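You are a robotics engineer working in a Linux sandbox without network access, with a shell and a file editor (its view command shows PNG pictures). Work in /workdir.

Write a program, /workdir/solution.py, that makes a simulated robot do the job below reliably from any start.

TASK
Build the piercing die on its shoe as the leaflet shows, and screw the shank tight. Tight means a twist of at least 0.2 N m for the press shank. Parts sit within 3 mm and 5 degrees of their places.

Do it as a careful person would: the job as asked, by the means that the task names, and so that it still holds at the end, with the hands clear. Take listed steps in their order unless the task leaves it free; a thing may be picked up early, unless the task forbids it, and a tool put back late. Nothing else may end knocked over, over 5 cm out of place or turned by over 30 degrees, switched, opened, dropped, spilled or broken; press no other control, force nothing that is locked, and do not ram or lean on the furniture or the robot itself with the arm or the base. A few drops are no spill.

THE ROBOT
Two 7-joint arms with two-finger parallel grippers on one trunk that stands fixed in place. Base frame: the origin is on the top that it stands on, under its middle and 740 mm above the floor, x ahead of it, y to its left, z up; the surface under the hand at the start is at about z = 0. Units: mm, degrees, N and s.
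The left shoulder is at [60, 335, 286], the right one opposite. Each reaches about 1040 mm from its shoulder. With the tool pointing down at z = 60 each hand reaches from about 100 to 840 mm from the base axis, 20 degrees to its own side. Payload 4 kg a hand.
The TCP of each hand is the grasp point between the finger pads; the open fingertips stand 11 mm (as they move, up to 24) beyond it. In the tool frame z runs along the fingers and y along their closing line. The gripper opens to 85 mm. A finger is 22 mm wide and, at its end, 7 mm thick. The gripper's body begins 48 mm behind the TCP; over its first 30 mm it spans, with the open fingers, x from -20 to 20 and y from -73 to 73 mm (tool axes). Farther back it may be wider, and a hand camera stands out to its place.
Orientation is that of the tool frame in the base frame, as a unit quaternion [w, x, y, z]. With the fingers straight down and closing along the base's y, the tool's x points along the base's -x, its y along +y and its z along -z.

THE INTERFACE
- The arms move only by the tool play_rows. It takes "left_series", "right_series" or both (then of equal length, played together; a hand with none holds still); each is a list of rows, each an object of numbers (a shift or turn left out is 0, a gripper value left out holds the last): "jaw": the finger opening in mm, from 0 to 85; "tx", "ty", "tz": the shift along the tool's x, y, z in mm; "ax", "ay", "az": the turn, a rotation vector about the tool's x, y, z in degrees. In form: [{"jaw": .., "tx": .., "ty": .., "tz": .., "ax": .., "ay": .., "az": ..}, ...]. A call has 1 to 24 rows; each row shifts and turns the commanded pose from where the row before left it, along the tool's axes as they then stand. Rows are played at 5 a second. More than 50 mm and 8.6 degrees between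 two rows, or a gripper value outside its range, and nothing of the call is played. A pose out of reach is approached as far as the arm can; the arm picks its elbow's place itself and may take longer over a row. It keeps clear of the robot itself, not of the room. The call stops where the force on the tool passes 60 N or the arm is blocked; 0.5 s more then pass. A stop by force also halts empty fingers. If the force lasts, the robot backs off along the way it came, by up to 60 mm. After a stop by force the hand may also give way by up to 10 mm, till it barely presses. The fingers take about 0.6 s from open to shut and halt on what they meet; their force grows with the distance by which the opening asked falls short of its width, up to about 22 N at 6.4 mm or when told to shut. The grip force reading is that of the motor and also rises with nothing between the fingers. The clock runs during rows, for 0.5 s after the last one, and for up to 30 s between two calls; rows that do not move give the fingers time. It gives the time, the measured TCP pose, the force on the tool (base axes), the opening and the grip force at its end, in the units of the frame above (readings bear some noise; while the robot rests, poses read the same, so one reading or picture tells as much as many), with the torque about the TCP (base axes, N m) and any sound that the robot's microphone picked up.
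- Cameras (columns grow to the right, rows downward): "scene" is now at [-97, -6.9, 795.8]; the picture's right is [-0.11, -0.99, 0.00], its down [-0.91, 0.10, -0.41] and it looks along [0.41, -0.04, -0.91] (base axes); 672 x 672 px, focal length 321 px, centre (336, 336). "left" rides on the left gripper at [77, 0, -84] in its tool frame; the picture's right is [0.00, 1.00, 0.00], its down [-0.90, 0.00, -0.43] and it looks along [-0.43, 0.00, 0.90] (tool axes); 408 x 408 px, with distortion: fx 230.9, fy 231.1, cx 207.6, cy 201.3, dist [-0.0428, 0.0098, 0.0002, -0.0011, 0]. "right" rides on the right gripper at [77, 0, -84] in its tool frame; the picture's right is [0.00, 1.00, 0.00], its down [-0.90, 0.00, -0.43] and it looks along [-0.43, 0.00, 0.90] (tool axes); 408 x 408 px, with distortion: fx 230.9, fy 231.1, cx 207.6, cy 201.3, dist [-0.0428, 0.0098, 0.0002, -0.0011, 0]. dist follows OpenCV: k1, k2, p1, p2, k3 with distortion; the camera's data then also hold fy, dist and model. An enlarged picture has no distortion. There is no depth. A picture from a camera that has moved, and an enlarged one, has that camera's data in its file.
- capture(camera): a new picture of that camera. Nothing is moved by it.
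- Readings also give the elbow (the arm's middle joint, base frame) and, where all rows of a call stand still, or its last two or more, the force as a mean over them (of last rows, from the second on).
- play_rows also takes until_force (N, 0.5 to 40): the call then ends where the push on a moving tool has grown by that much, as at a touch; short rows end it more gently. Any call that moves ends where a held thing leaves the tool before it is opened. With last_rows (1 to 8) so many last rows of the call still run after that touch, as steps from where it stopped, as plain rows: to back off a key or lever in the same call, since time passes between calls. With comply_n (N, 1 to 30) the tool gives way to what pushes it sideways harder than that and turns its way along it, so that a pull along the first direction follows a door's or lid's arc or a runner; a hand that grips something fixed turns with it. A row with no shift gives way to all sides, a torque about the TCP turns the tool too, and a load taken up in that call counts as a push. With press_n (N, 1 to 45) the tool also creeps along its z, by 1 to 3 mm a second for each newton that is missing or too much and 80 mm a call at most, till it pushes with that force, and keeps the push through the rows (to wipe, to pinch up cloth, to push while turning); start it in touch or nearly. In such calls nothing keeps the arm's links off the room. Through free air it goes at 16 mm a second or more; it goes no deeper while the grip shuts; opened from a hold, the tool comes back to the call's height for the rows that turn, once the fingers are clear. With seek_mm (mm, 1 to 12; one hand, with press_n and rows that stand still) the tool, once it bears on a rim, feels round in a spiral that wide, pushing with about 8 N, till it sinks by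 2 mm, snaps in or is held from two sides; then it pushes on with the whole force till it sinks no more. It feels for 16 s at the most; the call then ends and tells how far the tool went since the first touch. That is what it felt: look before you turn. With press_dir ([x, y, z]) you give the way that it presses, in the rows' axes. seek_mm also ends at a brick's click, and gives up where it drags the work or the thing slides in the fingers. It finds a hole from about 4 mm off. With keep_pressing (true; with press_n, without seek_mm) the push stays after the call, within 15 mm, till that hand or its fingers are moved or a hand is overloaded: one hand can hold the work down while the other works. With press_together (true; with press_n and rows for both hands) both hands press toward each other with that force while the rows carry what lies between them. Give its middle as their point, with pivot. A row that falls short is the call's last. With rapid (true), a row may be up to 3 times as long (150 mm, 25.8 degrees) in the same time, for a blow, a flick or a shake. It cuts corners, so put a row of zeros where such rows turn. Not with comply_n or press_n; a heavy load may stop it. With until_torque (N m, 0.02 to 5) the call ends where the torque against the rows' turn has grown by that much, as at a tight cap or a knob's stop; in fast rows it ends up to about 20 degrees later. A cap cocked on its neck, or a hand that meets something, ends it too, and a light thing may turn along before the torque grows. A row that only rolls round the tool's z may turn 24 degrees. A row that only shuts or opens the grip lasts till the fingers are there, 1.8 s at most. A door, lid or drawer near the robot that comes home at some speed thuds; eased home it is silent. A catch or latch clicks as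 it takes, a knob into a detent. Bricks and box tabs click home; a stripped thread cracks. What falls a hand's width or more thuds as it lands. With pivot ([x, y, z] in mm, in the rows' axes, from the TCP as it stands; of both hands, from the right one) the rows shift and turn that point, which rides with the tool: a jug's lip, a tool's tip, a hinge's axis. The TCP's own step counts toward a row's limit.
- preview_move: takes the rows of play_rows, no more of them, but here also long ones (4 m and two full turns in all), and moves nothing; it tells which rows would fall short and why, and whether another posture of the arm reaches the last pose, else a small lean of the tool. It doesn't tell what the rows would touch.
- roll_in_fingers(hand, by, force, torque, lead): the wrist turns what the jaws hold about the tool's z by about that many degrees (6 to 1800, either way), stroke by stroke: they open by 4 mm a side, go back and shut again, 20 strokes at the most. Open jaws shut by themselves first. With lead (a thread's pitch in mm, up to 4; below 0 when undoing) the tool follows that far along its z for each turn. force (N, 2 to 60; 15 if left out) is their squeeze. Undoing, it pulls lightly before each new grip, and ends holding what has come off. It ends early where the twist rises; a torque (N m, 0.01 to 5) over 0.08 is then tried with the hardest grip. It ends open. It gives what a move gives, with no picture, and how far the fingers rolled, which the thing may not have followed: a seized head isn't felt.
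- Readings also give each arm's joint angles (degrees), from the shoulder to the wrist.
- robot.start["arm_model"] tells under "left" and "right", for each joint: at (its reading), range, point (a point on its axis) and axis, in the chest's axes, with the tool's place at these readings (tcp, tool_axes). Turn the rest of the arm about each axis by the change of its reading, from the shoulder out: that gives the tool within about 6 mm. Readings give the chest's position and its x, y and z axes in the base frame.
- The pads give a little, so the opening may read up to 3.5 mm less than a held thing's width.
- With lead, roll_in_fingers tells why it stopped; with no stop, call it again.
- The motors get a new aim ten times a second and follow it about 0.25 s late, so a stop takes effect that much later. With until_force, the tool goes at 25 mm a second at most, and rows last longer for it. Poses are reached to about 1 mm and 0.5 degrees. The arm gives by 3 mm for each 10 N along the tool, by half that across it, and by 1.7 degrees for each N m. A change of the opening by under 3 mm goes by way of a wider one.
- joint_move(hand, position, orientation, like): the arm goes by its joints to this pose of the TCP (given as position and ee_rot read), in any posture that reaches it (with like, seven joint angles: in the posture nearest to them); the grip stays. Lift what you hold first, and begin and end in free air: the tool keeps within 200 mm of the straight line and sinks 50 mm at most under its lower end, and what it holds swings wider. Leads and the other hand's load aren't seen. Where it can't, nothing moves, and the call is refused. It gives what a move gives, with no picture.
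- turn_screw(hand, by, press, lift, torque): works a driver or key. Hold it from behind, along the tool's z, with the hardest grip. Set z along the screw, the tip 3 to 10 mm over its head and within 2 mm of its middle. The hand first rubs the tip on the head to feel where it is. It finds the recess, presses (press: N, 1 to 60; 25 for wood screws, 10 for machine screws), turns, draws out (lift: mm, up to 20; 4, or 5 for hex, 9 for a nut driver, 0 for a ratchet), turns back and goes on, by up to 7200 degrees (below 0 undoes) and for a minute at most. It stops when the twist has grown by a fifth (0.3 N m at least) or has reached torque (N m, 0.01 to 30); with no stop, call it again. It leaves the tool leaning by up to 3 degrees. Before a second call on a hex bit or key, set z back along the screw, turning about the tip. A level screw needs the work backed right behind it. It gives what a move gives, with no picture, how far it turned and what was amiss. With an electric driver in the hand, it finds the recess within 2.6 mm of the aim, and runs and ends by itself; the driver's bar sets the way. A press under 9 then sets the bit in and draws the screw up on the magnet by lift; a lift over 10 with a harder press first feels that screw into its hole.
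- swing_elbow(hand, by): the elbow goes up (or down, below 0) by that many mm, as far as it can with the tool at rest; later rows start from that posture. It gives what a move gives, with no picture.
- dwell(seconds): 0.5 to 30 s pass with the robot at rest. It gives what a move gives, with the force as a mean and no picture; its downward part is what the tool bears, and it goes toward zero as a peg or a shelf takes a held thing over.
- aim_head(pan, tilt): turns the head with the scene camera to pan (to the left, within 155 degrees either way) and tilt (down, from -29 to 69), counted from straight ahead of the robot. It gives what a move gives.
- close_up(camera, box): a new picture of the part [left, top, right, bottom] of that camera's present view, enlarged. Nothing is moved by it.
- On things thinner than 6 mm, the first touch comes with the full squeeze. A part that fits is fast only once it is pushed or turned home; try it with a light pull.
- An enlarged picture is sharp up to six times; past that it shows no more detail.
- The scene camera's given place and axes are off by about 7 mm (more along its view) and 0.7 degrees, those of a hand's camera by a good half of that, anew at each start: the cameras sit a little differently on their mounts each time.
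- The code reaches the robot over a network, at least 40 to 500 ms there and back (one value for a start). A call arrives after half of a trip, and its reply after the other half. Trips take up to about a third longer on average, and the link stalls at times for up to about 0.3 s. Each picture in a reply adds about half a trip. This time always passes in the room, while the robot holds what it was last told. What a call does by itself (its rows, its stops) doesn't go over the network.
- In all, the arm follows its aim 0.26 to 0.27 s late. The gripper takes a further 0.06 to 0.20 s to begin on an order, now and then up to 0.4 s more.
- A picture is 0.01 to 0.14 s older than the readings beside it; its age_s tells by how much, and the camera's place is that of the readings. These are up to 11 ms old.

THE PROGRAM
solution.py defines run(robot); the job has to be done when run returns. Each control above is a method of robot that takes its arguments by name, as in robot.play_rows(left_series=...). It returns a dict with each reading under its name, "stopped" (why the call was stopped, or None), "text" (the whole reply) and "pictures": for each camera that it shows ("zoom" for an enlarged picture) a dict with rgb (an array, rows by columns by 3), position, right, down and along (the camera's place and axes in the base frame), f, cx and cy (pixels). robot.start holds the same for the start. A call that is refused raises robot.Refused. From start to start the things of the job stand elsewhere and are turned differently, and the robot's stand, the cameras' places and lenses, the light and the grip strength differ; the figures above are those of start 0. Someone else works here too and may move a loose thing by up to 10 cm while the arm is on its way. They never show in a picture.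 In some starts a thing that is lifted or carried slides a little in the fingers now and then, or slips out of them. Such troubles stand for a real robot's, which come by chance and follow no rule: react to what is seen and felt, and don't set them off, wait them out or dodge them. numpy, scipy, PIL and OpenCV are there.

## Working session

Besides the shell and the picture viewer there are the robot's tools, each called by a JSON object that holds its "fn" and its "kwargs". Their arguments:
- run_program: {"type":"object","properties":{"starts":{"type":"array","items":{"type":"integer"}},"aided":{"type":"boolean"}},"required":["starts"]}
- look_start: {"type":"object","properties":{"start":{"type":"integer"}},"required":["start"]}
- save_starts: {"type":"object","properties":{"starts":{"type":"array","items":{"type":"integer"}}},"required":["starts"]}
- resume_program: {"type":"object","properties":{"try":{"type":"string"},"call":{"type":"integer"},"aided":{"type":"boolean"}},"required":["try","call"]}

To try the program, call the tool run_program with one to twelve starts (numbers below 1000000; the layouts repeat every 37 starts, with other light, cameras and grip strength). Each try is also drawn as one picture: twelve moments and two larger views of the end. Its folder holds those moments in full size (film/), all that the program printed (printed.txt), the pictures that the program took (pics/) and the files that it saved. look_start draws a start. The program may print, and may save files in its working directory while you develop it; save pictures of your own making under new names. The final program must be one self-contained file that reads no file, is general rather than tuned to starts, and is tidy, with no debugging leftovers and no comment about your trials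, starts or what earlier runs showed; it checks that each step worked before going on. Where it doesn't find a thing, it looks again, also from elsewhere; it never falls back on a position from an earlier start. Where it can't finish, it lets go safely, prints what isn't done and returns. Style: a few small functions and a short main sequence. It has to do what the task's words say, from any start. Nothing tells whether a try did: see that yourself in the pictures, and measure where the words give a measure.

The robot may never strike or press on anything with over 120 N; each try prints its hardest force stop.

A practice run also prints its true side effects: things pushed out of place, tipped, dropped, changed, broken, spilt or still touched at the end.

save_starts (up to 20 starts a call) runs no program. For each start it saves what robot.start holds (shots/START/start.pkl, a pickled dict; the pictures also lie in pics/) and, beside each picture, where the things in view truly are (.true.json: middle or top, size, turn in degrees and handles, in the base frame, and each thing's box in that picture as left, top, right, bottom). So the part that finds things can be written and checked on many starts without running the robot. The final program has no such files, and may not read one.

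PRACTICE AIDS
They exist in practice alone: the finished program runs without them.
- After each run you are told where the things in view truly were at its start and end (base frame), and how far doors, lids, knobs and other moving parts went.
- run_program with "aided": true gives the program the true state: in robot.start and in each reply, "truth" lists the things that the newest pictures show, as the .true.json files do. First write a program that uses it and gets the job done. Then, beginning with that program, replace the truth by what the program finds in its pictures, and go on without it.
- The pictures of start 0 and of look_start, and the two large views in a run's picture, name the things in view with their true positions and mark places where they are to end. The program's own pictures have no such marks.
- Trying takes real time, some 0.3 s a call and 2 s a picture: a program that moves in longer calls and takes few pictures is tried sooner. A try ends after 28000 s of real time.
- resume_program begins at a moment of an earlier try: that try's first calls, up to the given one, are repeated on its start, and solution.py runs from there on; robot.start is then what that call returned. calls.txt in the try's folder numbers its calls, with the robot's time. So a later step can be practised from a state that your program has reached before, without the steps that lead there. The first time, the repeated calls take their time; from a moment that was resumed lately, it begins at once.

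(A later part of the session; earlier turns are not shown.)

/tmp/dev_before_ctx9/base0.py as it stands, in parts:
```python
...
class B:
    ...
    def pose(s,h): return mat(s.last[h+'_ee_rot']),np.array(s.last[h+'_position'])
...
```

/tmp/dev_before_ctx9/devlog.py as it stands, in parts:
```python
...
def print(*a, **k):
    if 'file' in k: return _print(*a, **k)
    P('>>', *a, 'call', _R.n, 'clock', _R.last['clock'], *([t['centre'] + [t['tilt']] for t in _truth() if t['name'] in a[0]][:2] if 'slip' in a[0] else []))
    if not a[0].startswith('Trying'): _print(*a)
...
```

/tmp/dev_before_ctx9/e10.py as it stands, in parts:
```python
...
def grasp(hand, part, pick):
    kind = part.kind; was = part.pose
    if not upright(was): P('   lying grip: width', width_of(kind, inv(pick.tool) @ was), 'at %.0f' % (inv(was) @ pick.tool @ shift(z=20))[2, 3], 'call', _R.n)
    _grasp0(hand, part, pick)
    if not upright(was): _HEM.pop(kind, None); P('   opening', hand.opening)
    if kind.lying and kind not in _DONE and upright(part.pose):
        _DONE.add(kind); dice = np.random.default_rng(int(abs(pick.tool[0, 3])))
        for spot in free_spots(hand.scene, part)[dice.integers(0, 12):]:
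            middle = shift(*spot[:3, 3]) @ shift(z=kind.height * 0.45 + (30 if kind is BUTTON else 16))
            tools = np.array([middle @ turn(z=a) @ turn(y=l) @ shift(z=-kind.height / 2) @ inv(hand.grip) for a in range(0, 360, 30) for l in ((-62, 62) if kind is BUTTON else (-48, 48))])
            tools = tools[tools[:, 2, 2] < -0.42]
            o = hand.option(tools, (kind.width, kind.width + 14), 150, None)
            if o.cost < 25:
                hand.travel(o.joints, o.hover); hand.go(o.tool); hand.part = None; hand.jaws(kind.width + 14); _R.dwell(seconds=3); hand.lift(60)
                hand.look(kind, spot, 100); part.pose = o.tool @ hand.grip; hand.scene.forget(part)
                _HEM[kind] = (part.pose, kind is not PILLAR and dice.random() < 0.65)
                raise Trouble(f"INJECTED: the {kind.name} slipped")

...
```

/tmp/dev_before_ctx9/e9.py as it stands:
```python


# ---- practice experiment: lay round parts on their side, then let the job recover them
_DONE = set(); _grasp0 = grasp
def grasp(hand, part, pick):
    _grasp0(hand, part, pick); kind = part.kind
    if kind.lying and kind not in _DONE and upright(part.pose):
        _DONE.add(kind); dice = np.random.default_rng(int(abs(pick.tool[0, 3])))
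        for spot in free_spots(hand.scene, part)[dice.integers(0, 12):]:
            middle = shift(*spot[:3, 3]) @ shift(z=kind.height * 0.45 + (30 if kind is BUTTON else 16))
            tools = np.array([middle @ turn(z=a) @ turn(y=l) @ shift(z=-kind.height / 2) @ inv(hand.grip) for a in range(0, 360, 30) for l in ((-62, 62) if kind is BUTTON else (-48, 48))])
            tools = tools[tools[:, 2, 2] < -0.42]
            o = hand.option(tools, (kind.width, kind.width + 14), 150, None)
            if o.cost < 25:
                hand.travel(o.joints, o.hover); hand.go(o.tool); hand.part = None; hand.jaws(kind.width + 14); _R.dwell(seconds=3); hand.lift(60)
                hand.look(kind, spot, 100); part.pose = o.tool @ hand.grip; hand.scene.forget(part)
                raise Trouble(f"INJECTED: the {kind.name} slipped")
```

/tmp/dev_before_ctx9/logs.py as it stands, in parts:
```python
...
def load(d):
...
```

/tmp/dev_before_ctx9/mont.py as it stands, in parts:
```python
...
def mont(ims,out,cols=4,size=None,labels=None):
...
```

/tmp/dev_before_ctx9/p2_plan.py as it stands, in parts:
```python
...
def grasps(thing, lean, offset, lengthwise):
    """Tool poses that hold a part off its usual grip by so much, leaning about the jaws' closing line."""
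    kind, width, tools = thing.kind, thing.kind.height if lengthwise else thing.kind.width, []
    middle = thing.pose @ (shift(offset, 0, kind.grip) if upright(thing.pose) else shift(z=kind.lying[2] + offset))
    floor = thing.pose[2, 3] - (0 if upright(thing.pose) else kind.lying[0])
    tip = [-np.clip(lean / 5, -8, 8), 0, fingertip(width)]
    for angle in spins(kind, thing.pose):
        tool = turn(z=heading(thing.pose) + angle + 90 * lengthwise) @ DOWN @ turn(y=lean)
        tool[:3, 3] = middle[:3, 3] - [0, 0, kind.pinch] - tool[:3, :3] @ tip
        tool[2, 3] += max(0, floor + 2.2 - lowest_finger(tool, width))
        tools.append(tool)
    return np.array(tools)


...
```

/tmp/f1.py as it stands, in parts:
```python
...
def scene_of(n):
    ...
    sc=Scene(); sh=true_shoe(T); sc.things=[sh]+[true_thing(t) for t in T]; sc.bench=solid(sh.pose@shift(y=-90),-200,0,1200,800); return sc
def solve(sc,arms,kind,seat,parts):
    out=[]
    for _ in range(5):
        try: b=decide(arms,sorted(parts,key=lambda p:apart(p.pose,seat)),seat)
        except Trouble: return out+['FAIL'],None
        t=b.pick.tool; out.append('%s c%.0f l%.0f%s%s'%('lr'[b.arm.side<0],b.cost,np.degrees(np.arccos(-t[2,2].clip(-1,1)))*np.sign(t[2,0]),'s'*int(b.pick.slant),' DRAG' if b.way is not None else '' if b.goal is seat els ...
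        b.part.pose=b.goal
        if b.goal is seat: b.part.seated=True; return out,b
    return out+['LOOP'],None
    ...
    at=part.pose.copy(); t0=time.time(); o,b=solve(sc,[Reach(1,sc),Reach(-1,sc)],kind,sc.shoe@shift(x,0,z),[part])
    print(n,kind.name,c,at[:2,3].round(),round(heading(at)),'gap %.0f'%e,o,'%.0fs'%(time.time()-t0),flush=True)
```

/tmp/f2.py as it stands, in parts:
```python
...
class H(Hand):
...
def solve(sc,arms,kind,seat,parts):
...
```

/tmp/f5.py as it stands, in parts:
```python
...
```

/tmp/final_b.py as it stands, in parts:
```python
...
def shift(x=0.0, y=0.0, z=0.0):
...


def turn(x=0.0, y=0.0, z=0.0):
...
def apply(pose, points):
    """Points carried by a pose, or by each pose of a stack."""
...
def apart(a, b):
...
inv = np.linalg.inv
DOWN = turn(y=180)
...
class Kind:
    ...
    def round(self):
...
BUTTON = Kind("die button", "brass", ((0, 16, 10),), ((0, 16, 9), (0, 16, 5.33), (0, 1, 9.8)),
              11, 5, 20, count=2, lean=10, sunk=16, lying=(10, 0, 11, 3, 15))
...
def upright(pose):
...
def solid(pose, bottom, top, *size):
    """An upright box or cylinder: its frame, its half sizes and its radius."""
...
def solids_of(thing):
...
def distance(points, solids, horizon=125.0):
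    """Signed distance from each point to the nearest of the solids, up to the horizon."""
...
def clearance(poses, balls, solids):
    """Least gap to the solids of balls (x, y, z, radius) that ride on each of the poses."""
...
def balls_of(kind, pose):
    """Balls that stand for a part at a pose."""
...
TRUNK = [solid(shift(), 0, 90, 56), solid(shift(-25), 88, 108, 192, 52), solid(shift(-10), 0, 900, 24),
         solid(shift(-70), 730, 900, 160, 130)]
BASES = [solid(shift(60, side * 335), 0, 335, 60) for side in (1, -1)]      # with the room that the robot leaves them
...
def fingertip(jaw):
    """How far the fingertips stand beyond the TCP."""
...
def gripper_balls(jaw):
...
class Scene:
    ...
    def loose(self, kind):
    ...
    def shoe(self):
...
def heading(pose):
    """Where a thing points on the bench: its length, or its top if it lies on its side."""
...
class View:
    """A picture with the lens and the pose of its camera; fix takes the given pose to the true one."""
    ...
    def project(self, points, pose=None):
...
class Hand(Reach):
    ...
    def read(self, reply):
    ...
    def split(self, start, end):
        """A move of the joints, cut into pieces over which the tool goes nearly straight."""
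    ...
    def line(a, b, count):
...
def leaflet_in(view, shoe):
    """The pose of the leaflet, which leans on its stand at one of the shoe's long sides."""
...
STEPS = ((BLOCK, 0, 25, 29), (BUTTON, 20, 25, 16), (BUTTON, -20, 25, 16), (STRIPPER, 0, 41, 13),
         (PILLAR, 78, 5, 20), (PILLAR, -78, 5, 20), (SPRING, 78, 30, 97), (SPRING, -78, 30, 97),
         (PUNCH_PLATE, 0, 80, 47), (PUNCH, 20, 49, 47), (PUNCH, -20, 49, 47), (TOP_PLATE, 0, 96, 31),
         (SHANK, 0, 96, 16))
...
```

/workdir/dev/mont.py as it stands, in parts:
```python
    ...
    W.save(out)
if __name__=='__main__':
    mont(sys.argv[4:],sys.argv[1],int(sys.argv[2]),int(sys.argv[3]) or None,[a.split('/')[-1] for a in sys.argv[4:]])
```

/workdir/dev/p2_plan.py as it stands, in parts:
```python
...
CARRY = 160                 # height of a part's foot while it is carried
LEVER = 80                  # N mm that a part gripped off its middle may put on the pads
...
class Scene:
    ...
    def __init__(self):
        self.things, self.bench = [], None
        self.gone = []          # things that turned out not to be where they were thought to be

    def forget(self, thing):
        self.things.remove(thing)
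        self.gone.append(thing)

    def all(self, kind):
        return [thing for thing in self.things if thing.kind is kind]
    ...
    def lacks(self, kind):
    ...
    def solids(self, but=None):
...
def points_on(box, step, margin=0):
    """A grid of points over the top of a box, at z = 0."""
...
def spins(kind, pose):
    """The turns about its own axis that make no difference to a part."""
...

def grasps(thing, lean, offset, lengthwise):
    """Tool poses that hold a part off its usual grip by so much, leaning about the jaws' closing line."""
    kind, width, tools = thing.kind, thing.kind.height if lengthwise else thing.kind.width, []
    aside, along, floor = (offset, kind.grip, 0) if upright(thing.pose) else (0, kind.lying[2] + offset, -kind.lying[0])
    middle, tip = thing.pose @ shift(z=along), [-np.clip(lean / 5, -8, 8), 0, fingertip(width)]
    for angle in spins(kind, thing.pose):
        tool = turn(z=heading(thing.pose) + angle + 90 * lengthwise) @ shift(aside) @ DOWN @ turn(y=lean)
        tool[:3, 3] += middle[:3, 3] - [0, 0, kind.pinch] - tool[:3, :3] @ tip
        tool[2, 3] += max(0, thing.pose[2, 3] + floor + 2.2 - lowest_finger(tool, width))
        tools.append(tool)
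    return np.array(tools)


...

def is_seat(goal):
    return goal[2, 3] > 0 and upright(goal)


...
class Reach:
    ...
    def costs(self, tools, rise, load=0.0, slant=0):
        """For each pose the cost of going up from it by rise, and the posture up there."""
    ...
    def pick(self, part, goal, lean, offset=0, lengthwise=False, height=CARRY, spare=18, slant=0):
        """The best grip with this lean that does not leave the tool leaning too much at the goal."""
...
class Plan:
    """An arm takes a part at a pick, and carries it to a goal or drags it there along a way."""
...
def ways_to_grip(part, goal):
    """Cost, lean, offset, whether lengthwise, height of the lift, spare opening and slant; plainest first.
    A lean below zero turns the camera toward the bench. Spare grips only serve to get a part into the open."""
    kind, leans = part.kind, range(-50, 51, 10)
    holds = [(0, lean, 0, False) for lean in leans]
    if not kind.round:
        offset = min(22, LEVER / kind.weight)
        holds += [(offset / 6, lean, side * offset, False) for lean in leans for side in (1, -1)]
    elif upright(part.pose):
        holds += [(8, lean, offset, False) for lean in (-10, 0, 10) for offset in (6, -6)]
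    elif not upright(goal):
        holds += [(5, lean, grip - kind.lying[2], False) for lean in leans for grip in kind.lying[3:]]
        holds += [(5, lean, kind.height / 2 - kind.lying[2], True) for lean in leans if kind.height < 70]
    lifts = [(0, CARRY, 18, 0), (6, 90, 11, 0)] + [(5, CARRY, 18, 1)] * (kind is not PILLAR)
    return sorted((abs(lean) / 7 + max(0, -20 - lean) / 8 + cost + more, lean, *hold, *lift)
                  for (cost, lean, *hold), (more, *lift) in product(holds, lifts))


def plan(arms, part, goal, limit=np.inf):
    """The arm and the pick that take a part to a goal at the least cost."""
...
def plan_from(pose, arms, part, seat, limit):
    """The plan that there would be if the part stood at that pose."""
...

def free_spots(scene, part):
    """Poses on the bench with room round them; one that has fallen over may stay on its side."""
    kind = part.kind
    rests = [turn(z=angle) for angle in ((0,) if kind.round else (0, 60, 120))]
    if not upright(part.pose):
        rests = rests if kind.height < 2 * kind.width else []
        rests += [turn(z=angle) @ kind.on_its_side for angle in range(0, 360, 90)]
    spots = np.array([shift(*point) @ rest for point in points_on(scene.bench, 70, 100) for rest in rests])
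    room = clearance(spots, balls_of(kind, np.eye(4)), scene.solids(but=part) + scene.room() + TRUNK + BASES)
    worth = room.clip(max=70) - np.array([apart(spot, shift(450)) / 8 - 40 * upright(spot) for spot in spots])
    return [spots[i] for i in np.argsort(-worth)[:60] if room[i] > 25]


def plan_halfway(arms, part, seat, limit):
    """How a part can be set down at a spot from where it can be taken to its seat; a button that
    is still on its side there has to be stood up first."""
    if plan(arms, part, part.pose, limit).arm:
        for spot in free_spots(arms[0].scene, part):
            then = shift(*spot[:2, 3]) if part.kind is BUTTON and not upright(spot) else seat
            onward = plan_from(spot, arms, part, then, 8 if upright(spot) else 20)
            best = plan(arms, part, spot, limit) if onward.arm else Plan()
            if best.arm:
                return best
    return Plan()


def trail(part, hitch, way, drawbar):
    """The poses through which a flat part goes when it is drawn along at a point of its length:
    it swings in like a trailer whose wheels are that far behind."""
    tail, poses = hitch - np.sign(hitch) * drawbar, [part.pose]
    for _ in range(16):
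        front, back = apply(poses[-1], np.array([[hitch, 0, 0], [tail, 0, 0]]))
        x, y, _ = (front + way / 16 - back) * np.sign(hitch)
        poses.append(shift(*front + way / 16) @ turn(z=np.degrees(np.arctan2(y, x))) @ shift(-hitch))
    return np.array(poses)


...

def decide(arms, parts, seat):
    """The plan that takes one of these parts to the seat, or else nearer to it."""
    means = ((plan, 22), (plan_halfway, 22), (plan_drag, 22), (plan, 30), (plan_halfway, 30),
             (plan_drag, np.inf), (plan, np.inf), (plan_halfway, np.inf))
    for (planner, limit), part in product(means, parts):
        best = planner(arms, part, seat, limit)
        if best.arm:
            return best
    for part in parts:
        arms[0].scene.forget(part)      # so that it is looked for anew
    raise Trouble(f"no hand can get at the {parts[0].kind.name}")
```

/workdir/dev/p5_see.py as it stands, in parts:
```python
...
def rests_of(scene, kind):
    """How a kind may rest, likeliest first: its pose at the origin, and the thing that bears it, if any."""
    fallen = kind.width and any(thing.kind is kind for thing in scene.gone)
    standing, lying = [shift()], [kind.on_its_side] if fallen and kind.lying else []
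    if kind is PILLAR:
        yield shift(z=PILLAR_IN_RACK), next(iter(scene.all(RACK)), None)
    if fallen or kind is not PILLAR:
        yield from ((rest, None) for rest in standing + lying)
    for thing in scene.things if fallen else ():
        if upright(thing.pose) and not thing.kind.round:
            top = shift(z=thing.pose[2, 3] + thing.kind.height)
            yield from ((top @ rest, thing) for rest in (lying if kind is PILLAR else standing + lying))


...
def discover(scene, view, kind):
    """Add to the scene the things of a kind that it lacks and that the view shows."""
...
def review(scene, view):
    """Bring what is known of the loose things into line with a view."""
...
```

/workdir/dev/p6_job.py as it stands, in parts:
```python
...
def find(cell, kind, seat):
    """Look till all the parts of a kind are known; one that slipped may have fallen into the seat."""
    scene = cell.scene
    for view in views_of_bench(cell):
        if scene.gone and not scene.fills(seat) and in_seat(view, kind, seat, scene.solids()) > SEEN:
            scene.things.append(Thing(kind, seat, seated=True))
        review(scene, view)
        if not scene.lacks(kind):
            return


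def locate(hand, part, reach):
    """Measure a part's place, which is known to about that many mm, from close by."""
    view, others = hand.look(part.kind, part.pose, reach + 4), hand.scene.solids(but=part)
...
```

```bash
cd /workdir; export OMP_NUM_THREADS=1
cat > /tmp/h1.py <<'E'
src=open('/tmp/f1.py').read(); exec(src[:src.index("def solve")])
import glob
d='/workdir/runs/029_start35/pics/'
F=sorted(glob.glob(d+'*_scene.png'),key=lambda f:int(f.split('/')[-1].split('_')[0])); sc=scene_of(35); ims=[]
for f in F:
    p=json.load(open(f[:-3]+'json')); p['rgb']=cv2.imread(f)[...,::-1].copy(); v=View(p,np.eye(4)); l=leaflet_in(v,sc.shoe); print(f.split('/')[-1],l[:3,3],round(heading(l@turn(x=-60)),1))
    x,y=v.project(np.array([380,-60,30.])).astype(int); ims.append(cv2.resize(p['rgb'][max(0,y-130):max(0,y-130)+260,x-160:x+160],None,fx=2,fy=2))
mont(ims[-4:],2,'/tmp/m.png')
E
python3 /tmp/h1.py
```

```text
000_scene.png [568.2 -95.7 132.5] -90.8
006_scene.png [568.3 -92.7 132.5] -90.9
060_scene.png [568.3 -92.6 132.5] -90.9
255_scene.png [578.5 -94.  132.5] -92.4
300_scene.png [578.6 -94.  132.5] -92.4
497_scene.png [578.9 -94.1 132.5] -92.2
```

View /tmp/m.png

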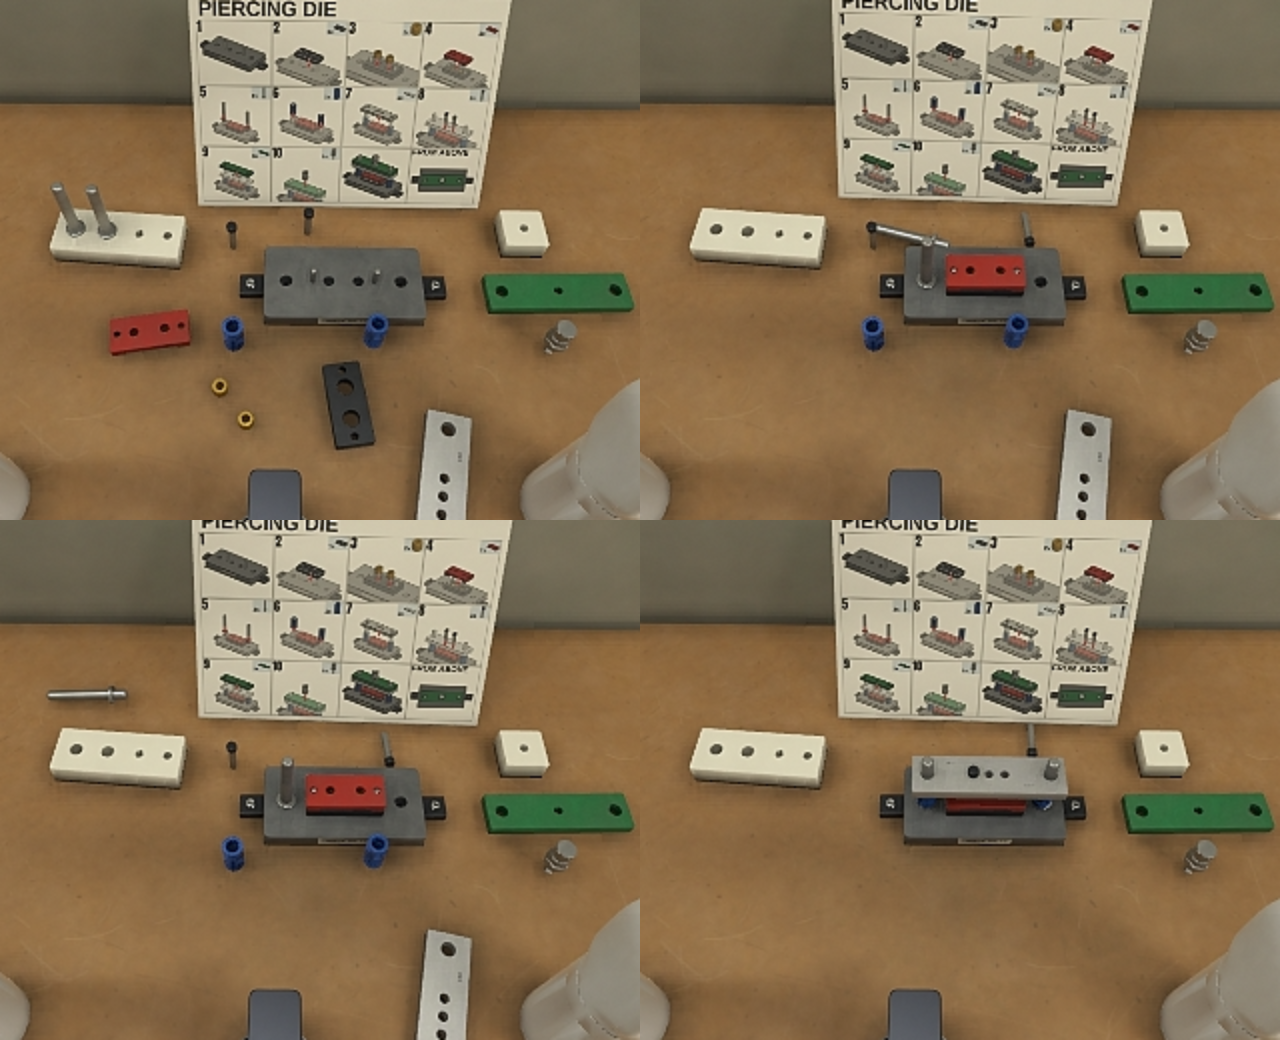

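```bash
cd /workdir; export OMP_NUM_THREADS=1; python3 - <<'E'
p='dev/p2_plan.py'; s=open(p).read()
s=s.replace('''        self.gone = []          # things that turned out not to be where they were thought to be
''','''        self.gone = []          # things that turned out not to be where they were thought to be
        self.astray = set()     # kinds of which one may lie on its side, or on another thing
''')
s=s.replace('''        self.gone.append(thing)
''','''        self.gone.append(thing)
        self.astray.add(thing.kind)
''')
a=s.index('def free_spots('); b=s.index('def trail(')
s=s[:a]+'''def free_spots(scene, part):
    """Poses on the bench with room round them, best first; a part that has fallen over may stay on its side."""
    kind, others = part.kind, scene.solids(but=part) + scene.room() + TRUNK + BASES
    standing = [turn(z=angle) for angle in ((0,) if kind.round else (0, 60, 120))]
    ways = [standing] if upright(part.pose) or kind.height < 2 * kind.width else []
    if not upright(part.pose):
        ways.append([turn(z=angle) @ kind.on_its_side for angle in range(0, 360, 90)])
    for rests in ways:
        spots = np.array([shift(*point) @ rest for point in points_on(scene.bench, 70, 100) for rest in rests])
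        room = clearance(spots, balls_of(kind, np.eye(4)), others)
        worth = room.clip(max=70) - np.array([apart(spot, shift(450)) for spot in spots]) / 8
        yield from [spots[i] for i in np.argsort(-worth) if room[i] > 25][:25 * len(rests)]


def plan_halfway(arms, part, seat, limit):
    """How a part can be set down at a spot from where it can be taken to its seat; a button that
    is still on its side there has to be stood up first."""
    ways = product(ways_to_grip(part, part.pose), arms)
    if any(base + arm.pick(part, part.pose, *way).cost < limit for (base, *way), arm in ways):
        for spot in free_spots(arms[0].scene, part):
            then = shift(*spot[:2, 3]) if part.kind is BUTTON and not upright(spot) else seat
            onward = plan_from(spot, arms, part, then, 8 if upright(spot) else 20)
            best = plan(arms, part, spot, limit) if onward.arm else Plan()
            if best.arm:
                return best
    return Plan()


'''+s[b:]
open(p,'w').write(s)
p='dev/p5_see.py'; s=open(p).read()
s=s.replace("fallen = kind.width and any(thing.kind is kind for thing in scene.gone)","fallen = kind.width and kind in scene.astray")
open(p,'w').write(s)
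p='dev/p6_job.py'; s=open(p).read()
s=s.replace('''        review(scene, view)
        if not scene.lacks(kind):
            return
''','''        review(scene, view)
        if scene.lacks(kind) and kind not in scene.astray:
            scene.astray.add(kind)
            discover(scene, view, kind)
        if not scene.lacks(kind):
            return
''')
open(p,'w').write(s)
E
sed -i 's/free_spots(hand.scene, part)\[/list(free_spots(hand.scene, part))[/' dev/e9.py dev/e10.py
python3 /tmp/f5.py 45 225 135 315 | grep -v "^\[("; cat /tmp/f2.py
```

```text
hd 45.0 [290. -68.  30.] gap trunk [4.4]
['r c15 l-20s STAGE', 'r c12 l40'] 8.873912572860718
hd 225.0 [290. -68.  30.] gap trunk [4.4]
['r c20 l-20s STAGE', 'r c13 l40'] 15.559380531311035
hd 135.0 [290. -68.  30.] gap trunk [7.9]
['l c17 l-20s STAGE', 'l c11 l40'] 18.92196297645569
hd 315.0 [290. -68.  30.] gap trunk [7.9]
['l c21 l40s'] 0.09116220474243164
src=open('/tmp/f1.py').read(); exec(src[:src.index('def solve')]); exec(open('/workdir/dev/p3_hand.py').read())
class H(Hand):
    def __init__(s,side,sc): Reach.__init__(s,side,sc); s.name='lr'[side<0]; s.part=s.grip=None; s.opening=40; s.dice=np.random.default_rng(0)
def go(h,j,out,what):
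    t0=time.time()
    try: r=h.route(j,h.room()+h.scene.solids(but=h.part),0)
    except Trouble: r=None
    if not r: out.append('NOWAY %s %s->%s'%(what,h.joints.round(),j.round()))
    elif time.time()-t0>1.5: out.append('slow %s %.0fs'%(what,time.time()-t0))
    h.joints=j*1
def solve(sc,arms,kind,seat,parts):
    out=[]
    for _ in range(5):
        try: b=decide(arms,sorted(parts,key=lambda p:apart(p.pose,seat)),seat)
        except Trouble: return out+['FAIL'],None
        t=b.pick.tool; out.append('%s c%.0f l%.0f%s%s%s'%('lr'[b.arm.side<0],b.cost,np.degrees(np.arccos(-t[2,2].clip(-1,1)))*np.sign(t[2,0]),'s'*int(b.pick.slant),' DRAG' if b.way is not None else '' if b.goal is seat else ' STAGE',' BEHIND'*int(b.pick.joints[0]*b.arm.side<-100)))
        h=b.arm
        if h is not arms[0]: go(arms[0],PARKED,out,'park'); arms.reverse()
        h.opening=b.pick.jaw; go(h,b.pick.joints,out,'pick')
        if b.way is None:
            h.part,h.grip,h.opening=b.part,inv(t)@b.part.pose,kind.width; go(h,h.place(b.part,h.grip,b.goal).joints,out,'place'); h.part=None
        b.part.pose=b.goal
        if b.goal is seat: b.part.seated=True; return out,b
    return out+['LOOP'],None
exec(src[src.index("if sys.argv[1]=='all'"):].replace('Reach(','H(').replace("        if b and b.arm is not arms[0]: arms.reverse()\n","").replace("b.cost>9","b.cost>15 or 'BEHIND' in o[0]"))
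```

```bash
cd /workdir; export OMP_NUM_THREADS=1
cat > /tmp/f7.py <<'E'
src=open('/tmp/f2.py').read(); exec(src[:src.index("exec(src[src.index(\"if sys")])
go=lambda h,j,out,what: setattr(h,'joints',j*1)
LAY=list(range(27))+[28,32,33,34,35,36]
ROB=[solid(shift(),0,90,50)]+[solid(shift(60,s*335),0,300,46) for s in(1,-1)]
def case(seed):
    rng=np.random.default_rng(seed)
    while True:
        n=rng.choice(LAY); sc=scene_of(n); i=rng.choice([1,2,4,5,6,7,9,10,12]); kind,x,z,d=STEPS[i]
        for k,x2,z2,_ in STEPS[:i]:
            if sc.loose(k): p=sc.loose(k)[0]; p.pose=sc.shoe@shift(x2,0,z2); p.seated=True
        if not sc.loose(kind): continue
        part=sc.loose(kind)[0]; seat=sc.shoe@shift(x,0,z); u=max(0,rng.uniform(-.4,1)); c=(part.pose[:3,3]*(1-u)+u*seat[:3,3])*[1,1,0]; B=balls_of(kind,np.eye(4))
        S=sc.solids(but=part)+ROB+sc.room()[-1:]; R=shift(-kind.height/2)@kind.on_its_side
        pts=np.array([(r*np.cos(a),r*np.sin(a),z,0) for b,t,r in kind.sections for z in np.linspace(b,t,2+int((t-b)/6)) for a in np.arange(12)*np.pi/6])
        gap=lambda m: clearance((m@R)[None],pts,S)[0]
        m=shift(*c)@shift(*rng.normal(size=2)*45)@turn(z=rng.uniform(0,360))
        if gap(m)<0: continue
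        hit=False
        for _ in range(int(rng.exponential(70))):
            if gap(m@shift(y=1))>0: m=m@shift(y=1); continue
            T=[m@shift(y=.5)@turn(z=a) for a in(100/kind.height,-100/kind.height)]; T=max(T,key=gap)
            if gap(T)<0: break
            m=T
        part.pose=m@R
        if distance(part.pose[:3,3][None]-[0,0,100],[sc.bench])[0]>-10: continue
        e=gap(m); near=min([t for t in sc.things if t is not part],key=lambda t:clearance(part.pose[None],pts,solids_of(t))[0]); near=near.kind.name if clearance(part.pose[None],pts,solids_of(near))[0]<e+1 else 'robot'
        return n,sc,kind,seat,part,near,e
if __name__=='__main__' and sys.argv[1]!='lib':
  bad=0; t00=time.time(); N=0
  for seed in (range(int(sys.argv[1]),10**6) if sys.argv[1]!='s' else map(int,sys.argv[2:])):
    n,sc,kind,seat,part,near,e=case(seed); N+=1
    at=part.pose.copy(); t0=time.time(); o,b=solve(sc,[H(1,sc),H(-1,sc)],kind,seat,[part]); bad+=not b
    if not b or sys.argv[1]=='s' or time.time()-t0>30: print(seed,'L%d'%n,kind.name,at[:2,3].round(),round(heading(at)),near,'gap %.0f'%e,o,'%.0fs'%(time.time()-t0),flush=True)
    if sys.argv[1]!='s' and time.time()-t00>float(sys.argv[2]): break
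  print('bad',bad,'of',N)
E
(timeout 560 python3 /tmp/f7.py 1000 420 > /tmp/o7.txt 2>&1 &) ; timeout 560 python3 /tmp/f7.py 0 420; sleep 15; cat /tmp/o7.txt
```

```text
11 L4 die button [403.  26.] 35 round punch gap 0 ['FAIL'] 6s
12 L25 die button [ 256. -130.] 169 press shank gap 0 ['FAIL'] 6s
18 L18 die button [237. 218.] -28 pillar holder gap 7 ['FAIL'] 5s
21 L9 round punch [330.  19.] -94 shoe gap 0 ['FAIL'] 6s
30 L3 guide pillar [442. 306.] -78 pillar holder gap 0 ['FAIL'] 3s
33 L16 round punch [374.  55.] -144 shoe gap 0 ['FAIL'] 5s
40 L2 press shank [508.  16.] -97 leaflet gap 0 ['FAIL'] 6s
46 L16 press shank [ 518. -315.] -24 shank holder gap 11 ['FAIL'] 3s
47 L5 die spring [321.  30.] -90 shoe gap 0 ['FAIL'] 4s
50 L9 die spring [ 416. -254.] 86 shoe gap 0 ['FAIL'] 5s
53 L9 round punch [320. -38.] -82 shoe gap 0 ['FAIL'] 7s
54 L0 round punch [464. -95.] 101 shoe gap 1 ['FAIL'] 6s
55 L26 die spring [221. 148.] -89 shoe gap 0 ['FAIL'] 4s
62 L18 press shank [ 240. -129.] 8 shoe gap 9 ['FAIL'] 4s
67 L17 guide pillar [189.  67.] 6 pillar holder gap 0 ['FAIL'] 3s
75 L21 die button [ 302. -125.] -49 shoe gap 0 ['FAIL'] 5s
83 L23 guide pillar [287. 166.] -14 pillar holder gap 0 ['FAIL'] 3s
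96 L7 round punch [352. 121.] 94 pillar holder gap 1 ['FAIL'] 8s
108 L28 die button [358. 125.] -137 shoe gap 0 ['FAIL'] 6s
119 L13 guide pillar [140. 140.] -7 pillar holder gap 0 ['FAIL'] 3s
124 L33 round punch [230.   2.] -94 shoe gap 0 ['FAIL'] 5s
131 L15 die spring [196. -62.] 31 pillar holder gap 0 ['FAIL'] 5s
136 L36 die button [221. 308.] -53 stripper bridge gap 0 ['r c23 l50 STAGE', 'r c15 l-40 STAGE', 'r c3 l-0'] 122s
bad 22 of 137
1000 L9 die button [317. -16.] -49 shoe gap 0 ['FAIL'] 6s
1004 L23 die button [423. 111.] -87 leaflet gap 0 ['FAIL'] 5s
1012 L26 die spring [221. 172.] -90 shoe gap 0 ['r c53 l50s STAGE BEHIND', 'r c13 l40'] 37s
1014 L32 die button [179.  72.] 176 stripper bridge gap 0 ['l c19 l-40 STAGE', 'r c12 l50 STAGE', 'r c3 l-0'] 31s
1015 L21 die button [ 105. -300.] 136 robot gap 1 ['FAIL'] 4s
1016 L21 guide pillar [354.  44.] 141 pillar holder gap 0 ['FAIL'] 3s
1021 L5 guide pillar [458.  51.] 67 pillar holder gap 0 ['FAIL'] 3s
1027 L20 die button [262. -91.] -34 shoe gap 4 ['FAIL'] 7s
1031 L8 round punch [137. 367.] 3 robot gap 36 ['FAIL'] 4s
1039 L17 round punch [438.  80.] -48 shoe gap 0 ['FAIL'] 6s
1045 L23 round punch [341. 364.] -102 pillar holder gap 0 ['FAIL'] 4s
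1047 L17 press shank [779.  19.] 127 shoe gap 6 ['FAIL'] 3s
1071 L28 round punch [352. 125.] 166 shoe gap 0 ['FAIL'] 10s
1081 L11 die spring [629. 158.] 179 shoe gap 0 ['FAIL'] 5s
1090 L28 press shank [ 306. -135.] -131 leaflet gap 0 ['FAIL'] 6s
1091 L19 die button [ 362. -218.] -75 shoe gap 0 ['FAIL'] 9s
1102 L21 round punch [496. -41.] -46 leaflet gap 1 ['FAIL'] 6s
1103 L28 die spring [46. 56.] 170 robot gap 0 ['FAIL'] 6s
1110 L24 die spring [548. -96.] -46 leaflet gap 0 ['FAIL'] 5s
1111 L28 round punch [320. 134.] -152 shoe gap 1 ['FAIL'] 9s
bad 18 of 112
```

```bash
cd /workdir; export OMP_NUM_THREADS=1; python3 - <<'E'
p='dev/p2_plan.py'; s=open(p).read()
s=s.replace('''    aside, along, floor = (offset, kind.grip, 0) if upright(thing.pose) else (0, kind.lying[2] + offset, -kind.lying[0])
''','''    aside, along, floor = offset, kind.grip, thing.pose[2, 3]
    if not upright(thing.pose):
        aside, along = (offset, kind.height / 2) if lengthwise else (0, kind.lying[2] + offset)
        floor -= kind.lying[0]
''').replace("max(0, thing.pose[2, 3] + floor + 2.2","max(0, floor + 2.2")
a=s.index("    kind, leans = part.kind, range(-50, 51, 10)"); b=s.index('    lifts = [(0, CARRY')
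s=s[:a]+'''    kind, leans = part.kind, range(-50, 51, 10)
    middle = [(0, lean, 0) for lean in leans]
    edge = [(8, lean, offset) for lean in (-10, 0, 10) for offset in (7, -7)]
    holds = [(*hold, False) for hold in middle + edge * (kind.round and upright(part.pose))]
    if not kind.round:
        offset = min(22, LEVER / kind.weight)
        holds += [(offset / 6, lean, side * offset, False) for lean in leans for side in (1, -1)]
    elif not upright(part.pose) and not upright(goal):
        holds += [(5, lean, grip - kind.lying[2], False) for lean in leans for grip in kind.lying[3:]]
        holds += [(5 + cost, *hold, True) for cost, *hold in middle + edge if kind.height < 70]
'''.replace("edge * (kind.round and upright(part.pose))","(edge if kind.round and upright(part.pose) else [])")+s[b:]
open(p,'w').write(s)
E
A="11 12 18 21 30 33 40 46 47 50 53 54 55 62 67 75 83 96 108 119 124 131"; B="1000 1004 1015 1016 1021 1027 1031 1039 1045 1047 1071 1081 1090 1091 1102 1103 1110 1111"
(timeout 560 python3 /tmp/f7.py s $B > /tmp/o7.txt 2>&1 &) ; timeout 560 python3 /tmp/f7.py s $A; sleep 15; cat /tmp/o7.txt
```

```text
11 L4 die button [403.  26.] 35 round punch gap 0 ['l c19 l-0 STAGE', 'r c9 l40 STAGE', 'r c3 l-0'] 9s
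12 L25 die button [ 256. -130.] 169 press shank gap 0 ['FAIL'] 5s
18 L18 die button [237. 218.] -28 pillar holder gap 7 ['FAIL'] 5s
21 L9 round punch [330.  19.] -94 shoe gap 0 ['FAIL'] 7s
30 L3 guide pillar [442. 306.] -78 pillar holder gap 0 ['FAIL'] 3s
33 L16 round punch [374.  55.] -144 shoe gap 0 ['FAIL'] 7s
40 L2 press shank [508.  16.] -97 leaflet gap 0 ['FAIL'] 6s
46 L16 press shank [ 518. -315.] -24 shank holder gap 11 ['FAIL'] 3s
47 L5 die spring [321.  30.] -90 shoe gap 0 ['l c18 l-0 STAGE', 'l c13 l40'] 10s
50 L9 die spring [ 416. -254.] 86 shoe gap 0 ['FAIL'] 6s
53 L9 round punch [320. -38.] -82 shoe gap 0 ['FAIL'] 8s
54 L0 round punch [464. -95.] 101 shoe gap 1 ['FAIL'] 9s
55 L26 die spring [221. 148.] -89 shoe gap 0 ['r c22 l-0 STAGE', 'r c13 l40'] 11s
62 L18 press shank [ 240. -129.] 8 shoe gap 9 ['FAIL'] 7s
67 L17 guide pillar [189.  67.] 6 pillar holder gap 0 ['FAIL'] 4s
75 L21 die button [ 302. -125.] -49 shoe gap 0 ['l c18 l-0 STAGE', 'l c9 l50 STAGE', 'l c3 l-0'] 9s
83 L23 guide pillar [287. 166.] -14 pillar holder gap 0 ['FAIL'] 2s
96 L7 round punch [352. 121.] 94 pillar holder gap 1 ['FAIL'] 6s
108 L28 die button [358. 125.] -137 shoe gap 0 ['FAIL'] 6s
119 L13 guide pillar [140. 140.] -7 pillar holder gap 0 ['FAIL'] 2s
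124 L33 round punch [230.   2.] -94 shoe gap 0 ['FAIL'] 5s
131 L15 die spring [196. -62.] 31 pillar holder gap 0 ['r c21 l10 STAGE', 'r c15 l40'] 13s
bad 17 of 22
1000 L9 die button [317. -16.] -49 shoe gap 0 ['FAIL'] 6s
1004 L23 die button [423. 111.] -87 leaflet gap 0 ['l c20 l10 STAGE', 'r c14 l40 STAGE', 'r c3 l-0'] 13s
1015 L21 die button [ 105. -300.] 136 robot gap 1 ['FAIL'] 6s
1016 L21 guide pillar [354.  44.] 141 pillar holder gap 0 ['FAIL'] 5s
1021 L5 guide pillar [458.  51.] 67 pillar holder gap 0 ['FAIL'] 4s
1027 L20 die button [262. -91.] -34 shoe gap 4 ['FAIL'] 7s
1031 L8 round punch [137. 367.] 3 robot gap 36 ['FAIL'] 3s
1039 L17 round punch [438.  80.] -48 shoe gap 0 ['FAIL'] 7s
1045 L23 round punch [341. 364.] -102 pillar holder gap 0 ['l c21 l-10 STAGE', 'l c18 l50 BEHIND'] 4s
1047 L17 press shank [779.  19.] 127 shoe gap 6 ['FAIL'] 4s
1071 L28 round punch [352. 125.] 166 shoe gap 0 ['FAIL'] 7s
1081 L11 die spring [629. 158.] 179 shoe gap 0 ['l c17 l-0 STAGE', 'r c13 l40'] 14s
1090 L28 press shank [ 306. -135.] -131 leaflet gap 0 ['r c21 l10 STAGE', 'r c9 l40'] 10s
1091 L19 die button [ 362. -218.] -75 shoe gap 0 ['l c26 l-10 STAGE', 'r c12 l-40 STAGE', 'r c4 l-0'] 13s
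1102 L21 round punch [496. -41.] -46 leaflet gap 1 ['FAIL'] 6s
1103 L28 die spring [46. 56.] 170 robot gap 0 ['FAIL'] 4s
1110 L24 die spring [548. -96.] -46 leaflet gap 0 ['FAIL'] 4s
1111 L28 round punch [320. 134.] -152 shoe gap 1 ['FAIL'] 6s
bad 13 of 18
```

```bash
cd /workdir; export OMP_NUM_THREADS=1; python3 - <<'E'
p='dev/p2_plan.py'; s=open(p).read()
a=s.index('def grasps('); b=s.index('def is_seat')
s=s[:a]+'''def floor_of(thing):
    """The height of the face that a thing rests on."""
    return thing.pose[2, 3] - (0 if upright(thing.pose) else thing.kind.lying[0])


def grasps(thing, lean, offset, lengthwise):
    """Tool poses that hold a part off its usual grip by so much, leaning about the jaws' closing line."""
    kind, width, tools = thing.kind, thing.kind.height if lengthwise else thing.kind.width, []
    aside, along = offset, kind.grip
    if not upright(thing.pose):
        aside, along = (offset, kind.height / 2) if lengthwise else (0, kind.lying[2] + offset)
    middle, tip = thing.pose @ shift(z=along), [-np.clip(lean / 5, -8, 8), 0, fingertip(width)]
    for angle in spins(kind, thing.pose):
        tool = turn(z=heading(thing.pose) + angle + 90 * lengthwise) @ shift(aside) @ DOWN @ turn(y=lean)
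        tool[:3, 3] += middle[:3, 3] - [0, 0, kind.pinch] - tool[:3, :3] @ tip
        tool[2, 3] += max(0, floor_of(thing) + 2.2 - lowest_finger(tool, width))
        tools.append(tool)
    return np.array(tools)


def lowest_finger(tool, jaw):
    return apply(tool, np.array([[x, 0, fingertip(jaw)] for x in (-11, 11)]))[:, 2].min()


'''+s[b:]
s=s.replace('''def decide(arms, parts, seat):''','''def pushes(part, others):
    """The pushes that take a round part past the others: their cost, the frame from which they start,
    just behind the part with x toward it, and their way."""
    balls = balls_of(part.kind, part.pose)
    for angle, veer, length in product(range(0, 360, 30), (0, 20, -20), (50, 90, 140)):
        frame = shift(*balls[:, :2].mean(0), floor_of(part)) @ turn(z=heading(part.pose) + angle)
        x, y, _ = apply(inv(frame), balls[:, :3]).T
        rear = np.argmin(x + np.abs(y) / 4)
        way = length * (frame @ turn(z=veer))[:3, 0]
        gaps = clearance(np.array([shift(*share * way) for share in np.linspace(0, 1, 12)]), balls, others)
        if gaps.min() > min(8, gaps[0] - 3):
            start = frame @ shift((x - balls[:, 3]).min() - 12, y[rear])
            yield length / 30 + max(0, 40 - gaps[-1]) / 3 + 2 * (angle % 180 > 0), start, way


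def plan_push(arms, part, seat, limit):
    """How closed fingertips can push a round part that is hemmed in to where it has more room."""
    scene, best = arms[0].scene, Plan(limit)
    others = scene.solids(but=part) + scene.room() + TRUNK + BASES
    for (cost, start, way), arm in product(pushes(part, others) if part.kind.round else (), arms):
        tools = np.array([start @ turn(z=side) @ shift(aside, 0, 2.5 + abs(lean) / 5.5) @ DOWN @ turn(y=lean)
                          @ shift(z=-24) for side, aside, lean in product((90, -90), (0, 10, -10), range(-30, 31, 15))])
        sweep = np.array([shift(*share * way) @ tools for share in np.linspace(0, 1, 12)])
        free = (clearance(sweep, gripper_balls(0), others).min(0) > 1.5) & np.isfinite(arm.costs(sweep[-1], 90)[0])
        option = arm.option(tools[free], (0,), 130)
        if cost + option.cost < best.cost:
            best = Plan(cost + option.cost, arm, part, option, shift(*way) @ part.pose, way)
    return best


def decide(arms, parts, seat):''')
s=s.replace("(plan_halfway, np.inf))","(plan_halfway, np.inf), (plan_push, np.inf))")
open(p,'w').write(s)
E
A="12 18 21 30 33 40 46 50 53 54 62 67 83 96 108 119 124"; B="1000 1015 1016 1021 1027 1031 1039 1047 1071 1102 1103 1110 1111"
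(timeout 560 python3 /tmp/f7.py s $B > /tmp/o7.txt 2>&1 &) ; timeout 560 python3 /tmp/f7.py s $A; cat /tmp/o7.txt
```

```text
12 L25 die button [ 256. -130.] 169 press shank gap 0 ['r c7 l-30 DRAG', 'l c2 l-0 STAGE', 'l c9 l40 STAGE', 'l c5 l10'] 11s
18 L18 die button [237. 218.] -28 pillar holder gap 7 ['r c9 l15 DRAG', 'l c9 l-20 STAGE', 'l c9 l50 STAGE', 'l c3 l-0'] 12s
21 L9 round punch [330.  19.] -94 shoe gap 0 ['l c7 l15 DRAG', 'l c1 l-0 STAGE', 'r c12 l40'] 9s
30 L3 guide pillar [442. 306.] -78 pillar holder gap 0 ['l c17 l-0 DRAG', 'r c19 l40'] 4s
33 L16 round punch [374.  55.] -144 shoe gap 0 ['r c7 l-15 DRAG', 'l c15 l-40'] 8s
40 L2 press shank [508.  16.] -97 leaflet gap 0 ['l c16 l15 DRAG', 'r c15 l15 DRAG', 'r c10 l10 STAGE', 'r c16 l-40'] 13s
46 L16 press shank [ 518. -315.] -24 shank holder gap 11 ['FAIL'] 4s
50 L9 die spring [ 416. -254.] 86 shoe gap 0 ['r c18 l15 DRAG', 'r c5 l-0 STAGE', 'r c12 l40'] 17s
53 L9 round punch [320. -38.] -82 shoe gap 0 ['l c8 l-30 DRAG', 'l c18 l40'] 11s
54 L0 round punch [464. -95.] 101 shoe gap 1 ['l c11 l15 DRAG', 'l c11 l40'] 13s
62 L18 press shank [ 240. -129.] 8 shoe gap 9 ['l c9 l-15 DRAG', 'l c9 l40'] 6s
67 L17 guide pillar [189.  67.] 6 pillar holder gap 0 ['l c8 l-30 DRAG', 'l c12 l40'] 4s
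83 L23 guide pillar [287. 166.] -14 pillar holder gap 0 ['r c19 l15 DRAG', 'r c9 l-0 STAGE', 'l c13 l40 BEHIND'] 3s
96 L7 round punch [352. 121.] 94 pillar holder gap 1 ['r c9 l15 DRAG', 'r c16 l40'] 6s
108 L28 die button [358. 125.] -137 shoe gap 0 ['FAIL'] 7s
119 L13 guide pillar [140. 140.] -7 pillar holder gap 0 ['l c8 l-30 DRAG', 'l c10 l40'] 4s
124 L33 round punch [230.   2.] -94 shoe gap 0 ['l c9 l-0 DRAG', 'l c15 l-40'] 7s
bad 2 of 17
1000 L9 die button [317. -16.] -49 shoe gap 0 ['l c10 l-30 DRAG', 'r c10 l40 STAGE', 'r c3 l-0'] 9s
1015 L21 die button [ 105. -300.] 136 robot gap 1 ['FAIL'] 4s
1016 L21 guide pillar [354.  44.] 141 pillar holder gap 0 ['l c14 l-15 DRAG', 'l c6 l-10 STAGE', 'r c14 l50 BEHIND'] 4s
1021 L5 guide pillar [458.  51.] 67 pillar holder gap 0 ['r c18 l15 DRAG', 'r c6 l-0 STAGE', 'l c15 l-50 BEHIND'] 4s
1027 L20 die button [262. -91.] -34 shoe gap 4 ['l c12 l-0 DRAG', 'l c9 l40 STAGE', 'l c4 l-0'] 7s
1031 L8 round punch [137. 367.] 3 robot gap 36 ['l c17 l30 DRAG', 'l c12 l-40'] 4s
1039 L17 round punch [438.  80.] -48 shoe gap 0 ['l c6 l-30 DRAG', 'r c10 l40'] 7s
1047 L17 press shank [779.  19.] 127 shoe gap 6 ['l c11 l15 DRAG', 'l c4 l20 STAGE', 'r c9 l40'] 6s
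1071 L28 round punch [352. 125.] 166 shoe gap 0 ['r c9 l-0 DRAG', 'l c3 l-0 STAGE', 'l c10 l40'] 10s
1102 L21 round punch [496. -41.] -46 leaflet gap 1 ['l c12 l-0 DRAG', 'r c13 l40'] 8s
1103 L28 die spring [46. 56.] 170 robot gap 0 ['r c8 l-15 DRAG', 'l c15 l40 BEHIND'] 8s
1110 L24 die spring [548. -96.] -46 leaflet gap 0 ['r c18 l15 DRAG', 'r c20 l-0 DRAG', 'l c18 l-15 DRAG', 'r c20 l-0 DRAG', 'l c18 l-15 DRAG', 'LOOP'] 29s
1111 L28 round punch [320. 134.] -152 shoe gap 1 ['r c7 l-0 DRAG', 'r c20 l50'] 8s
bad 2 of 13
```

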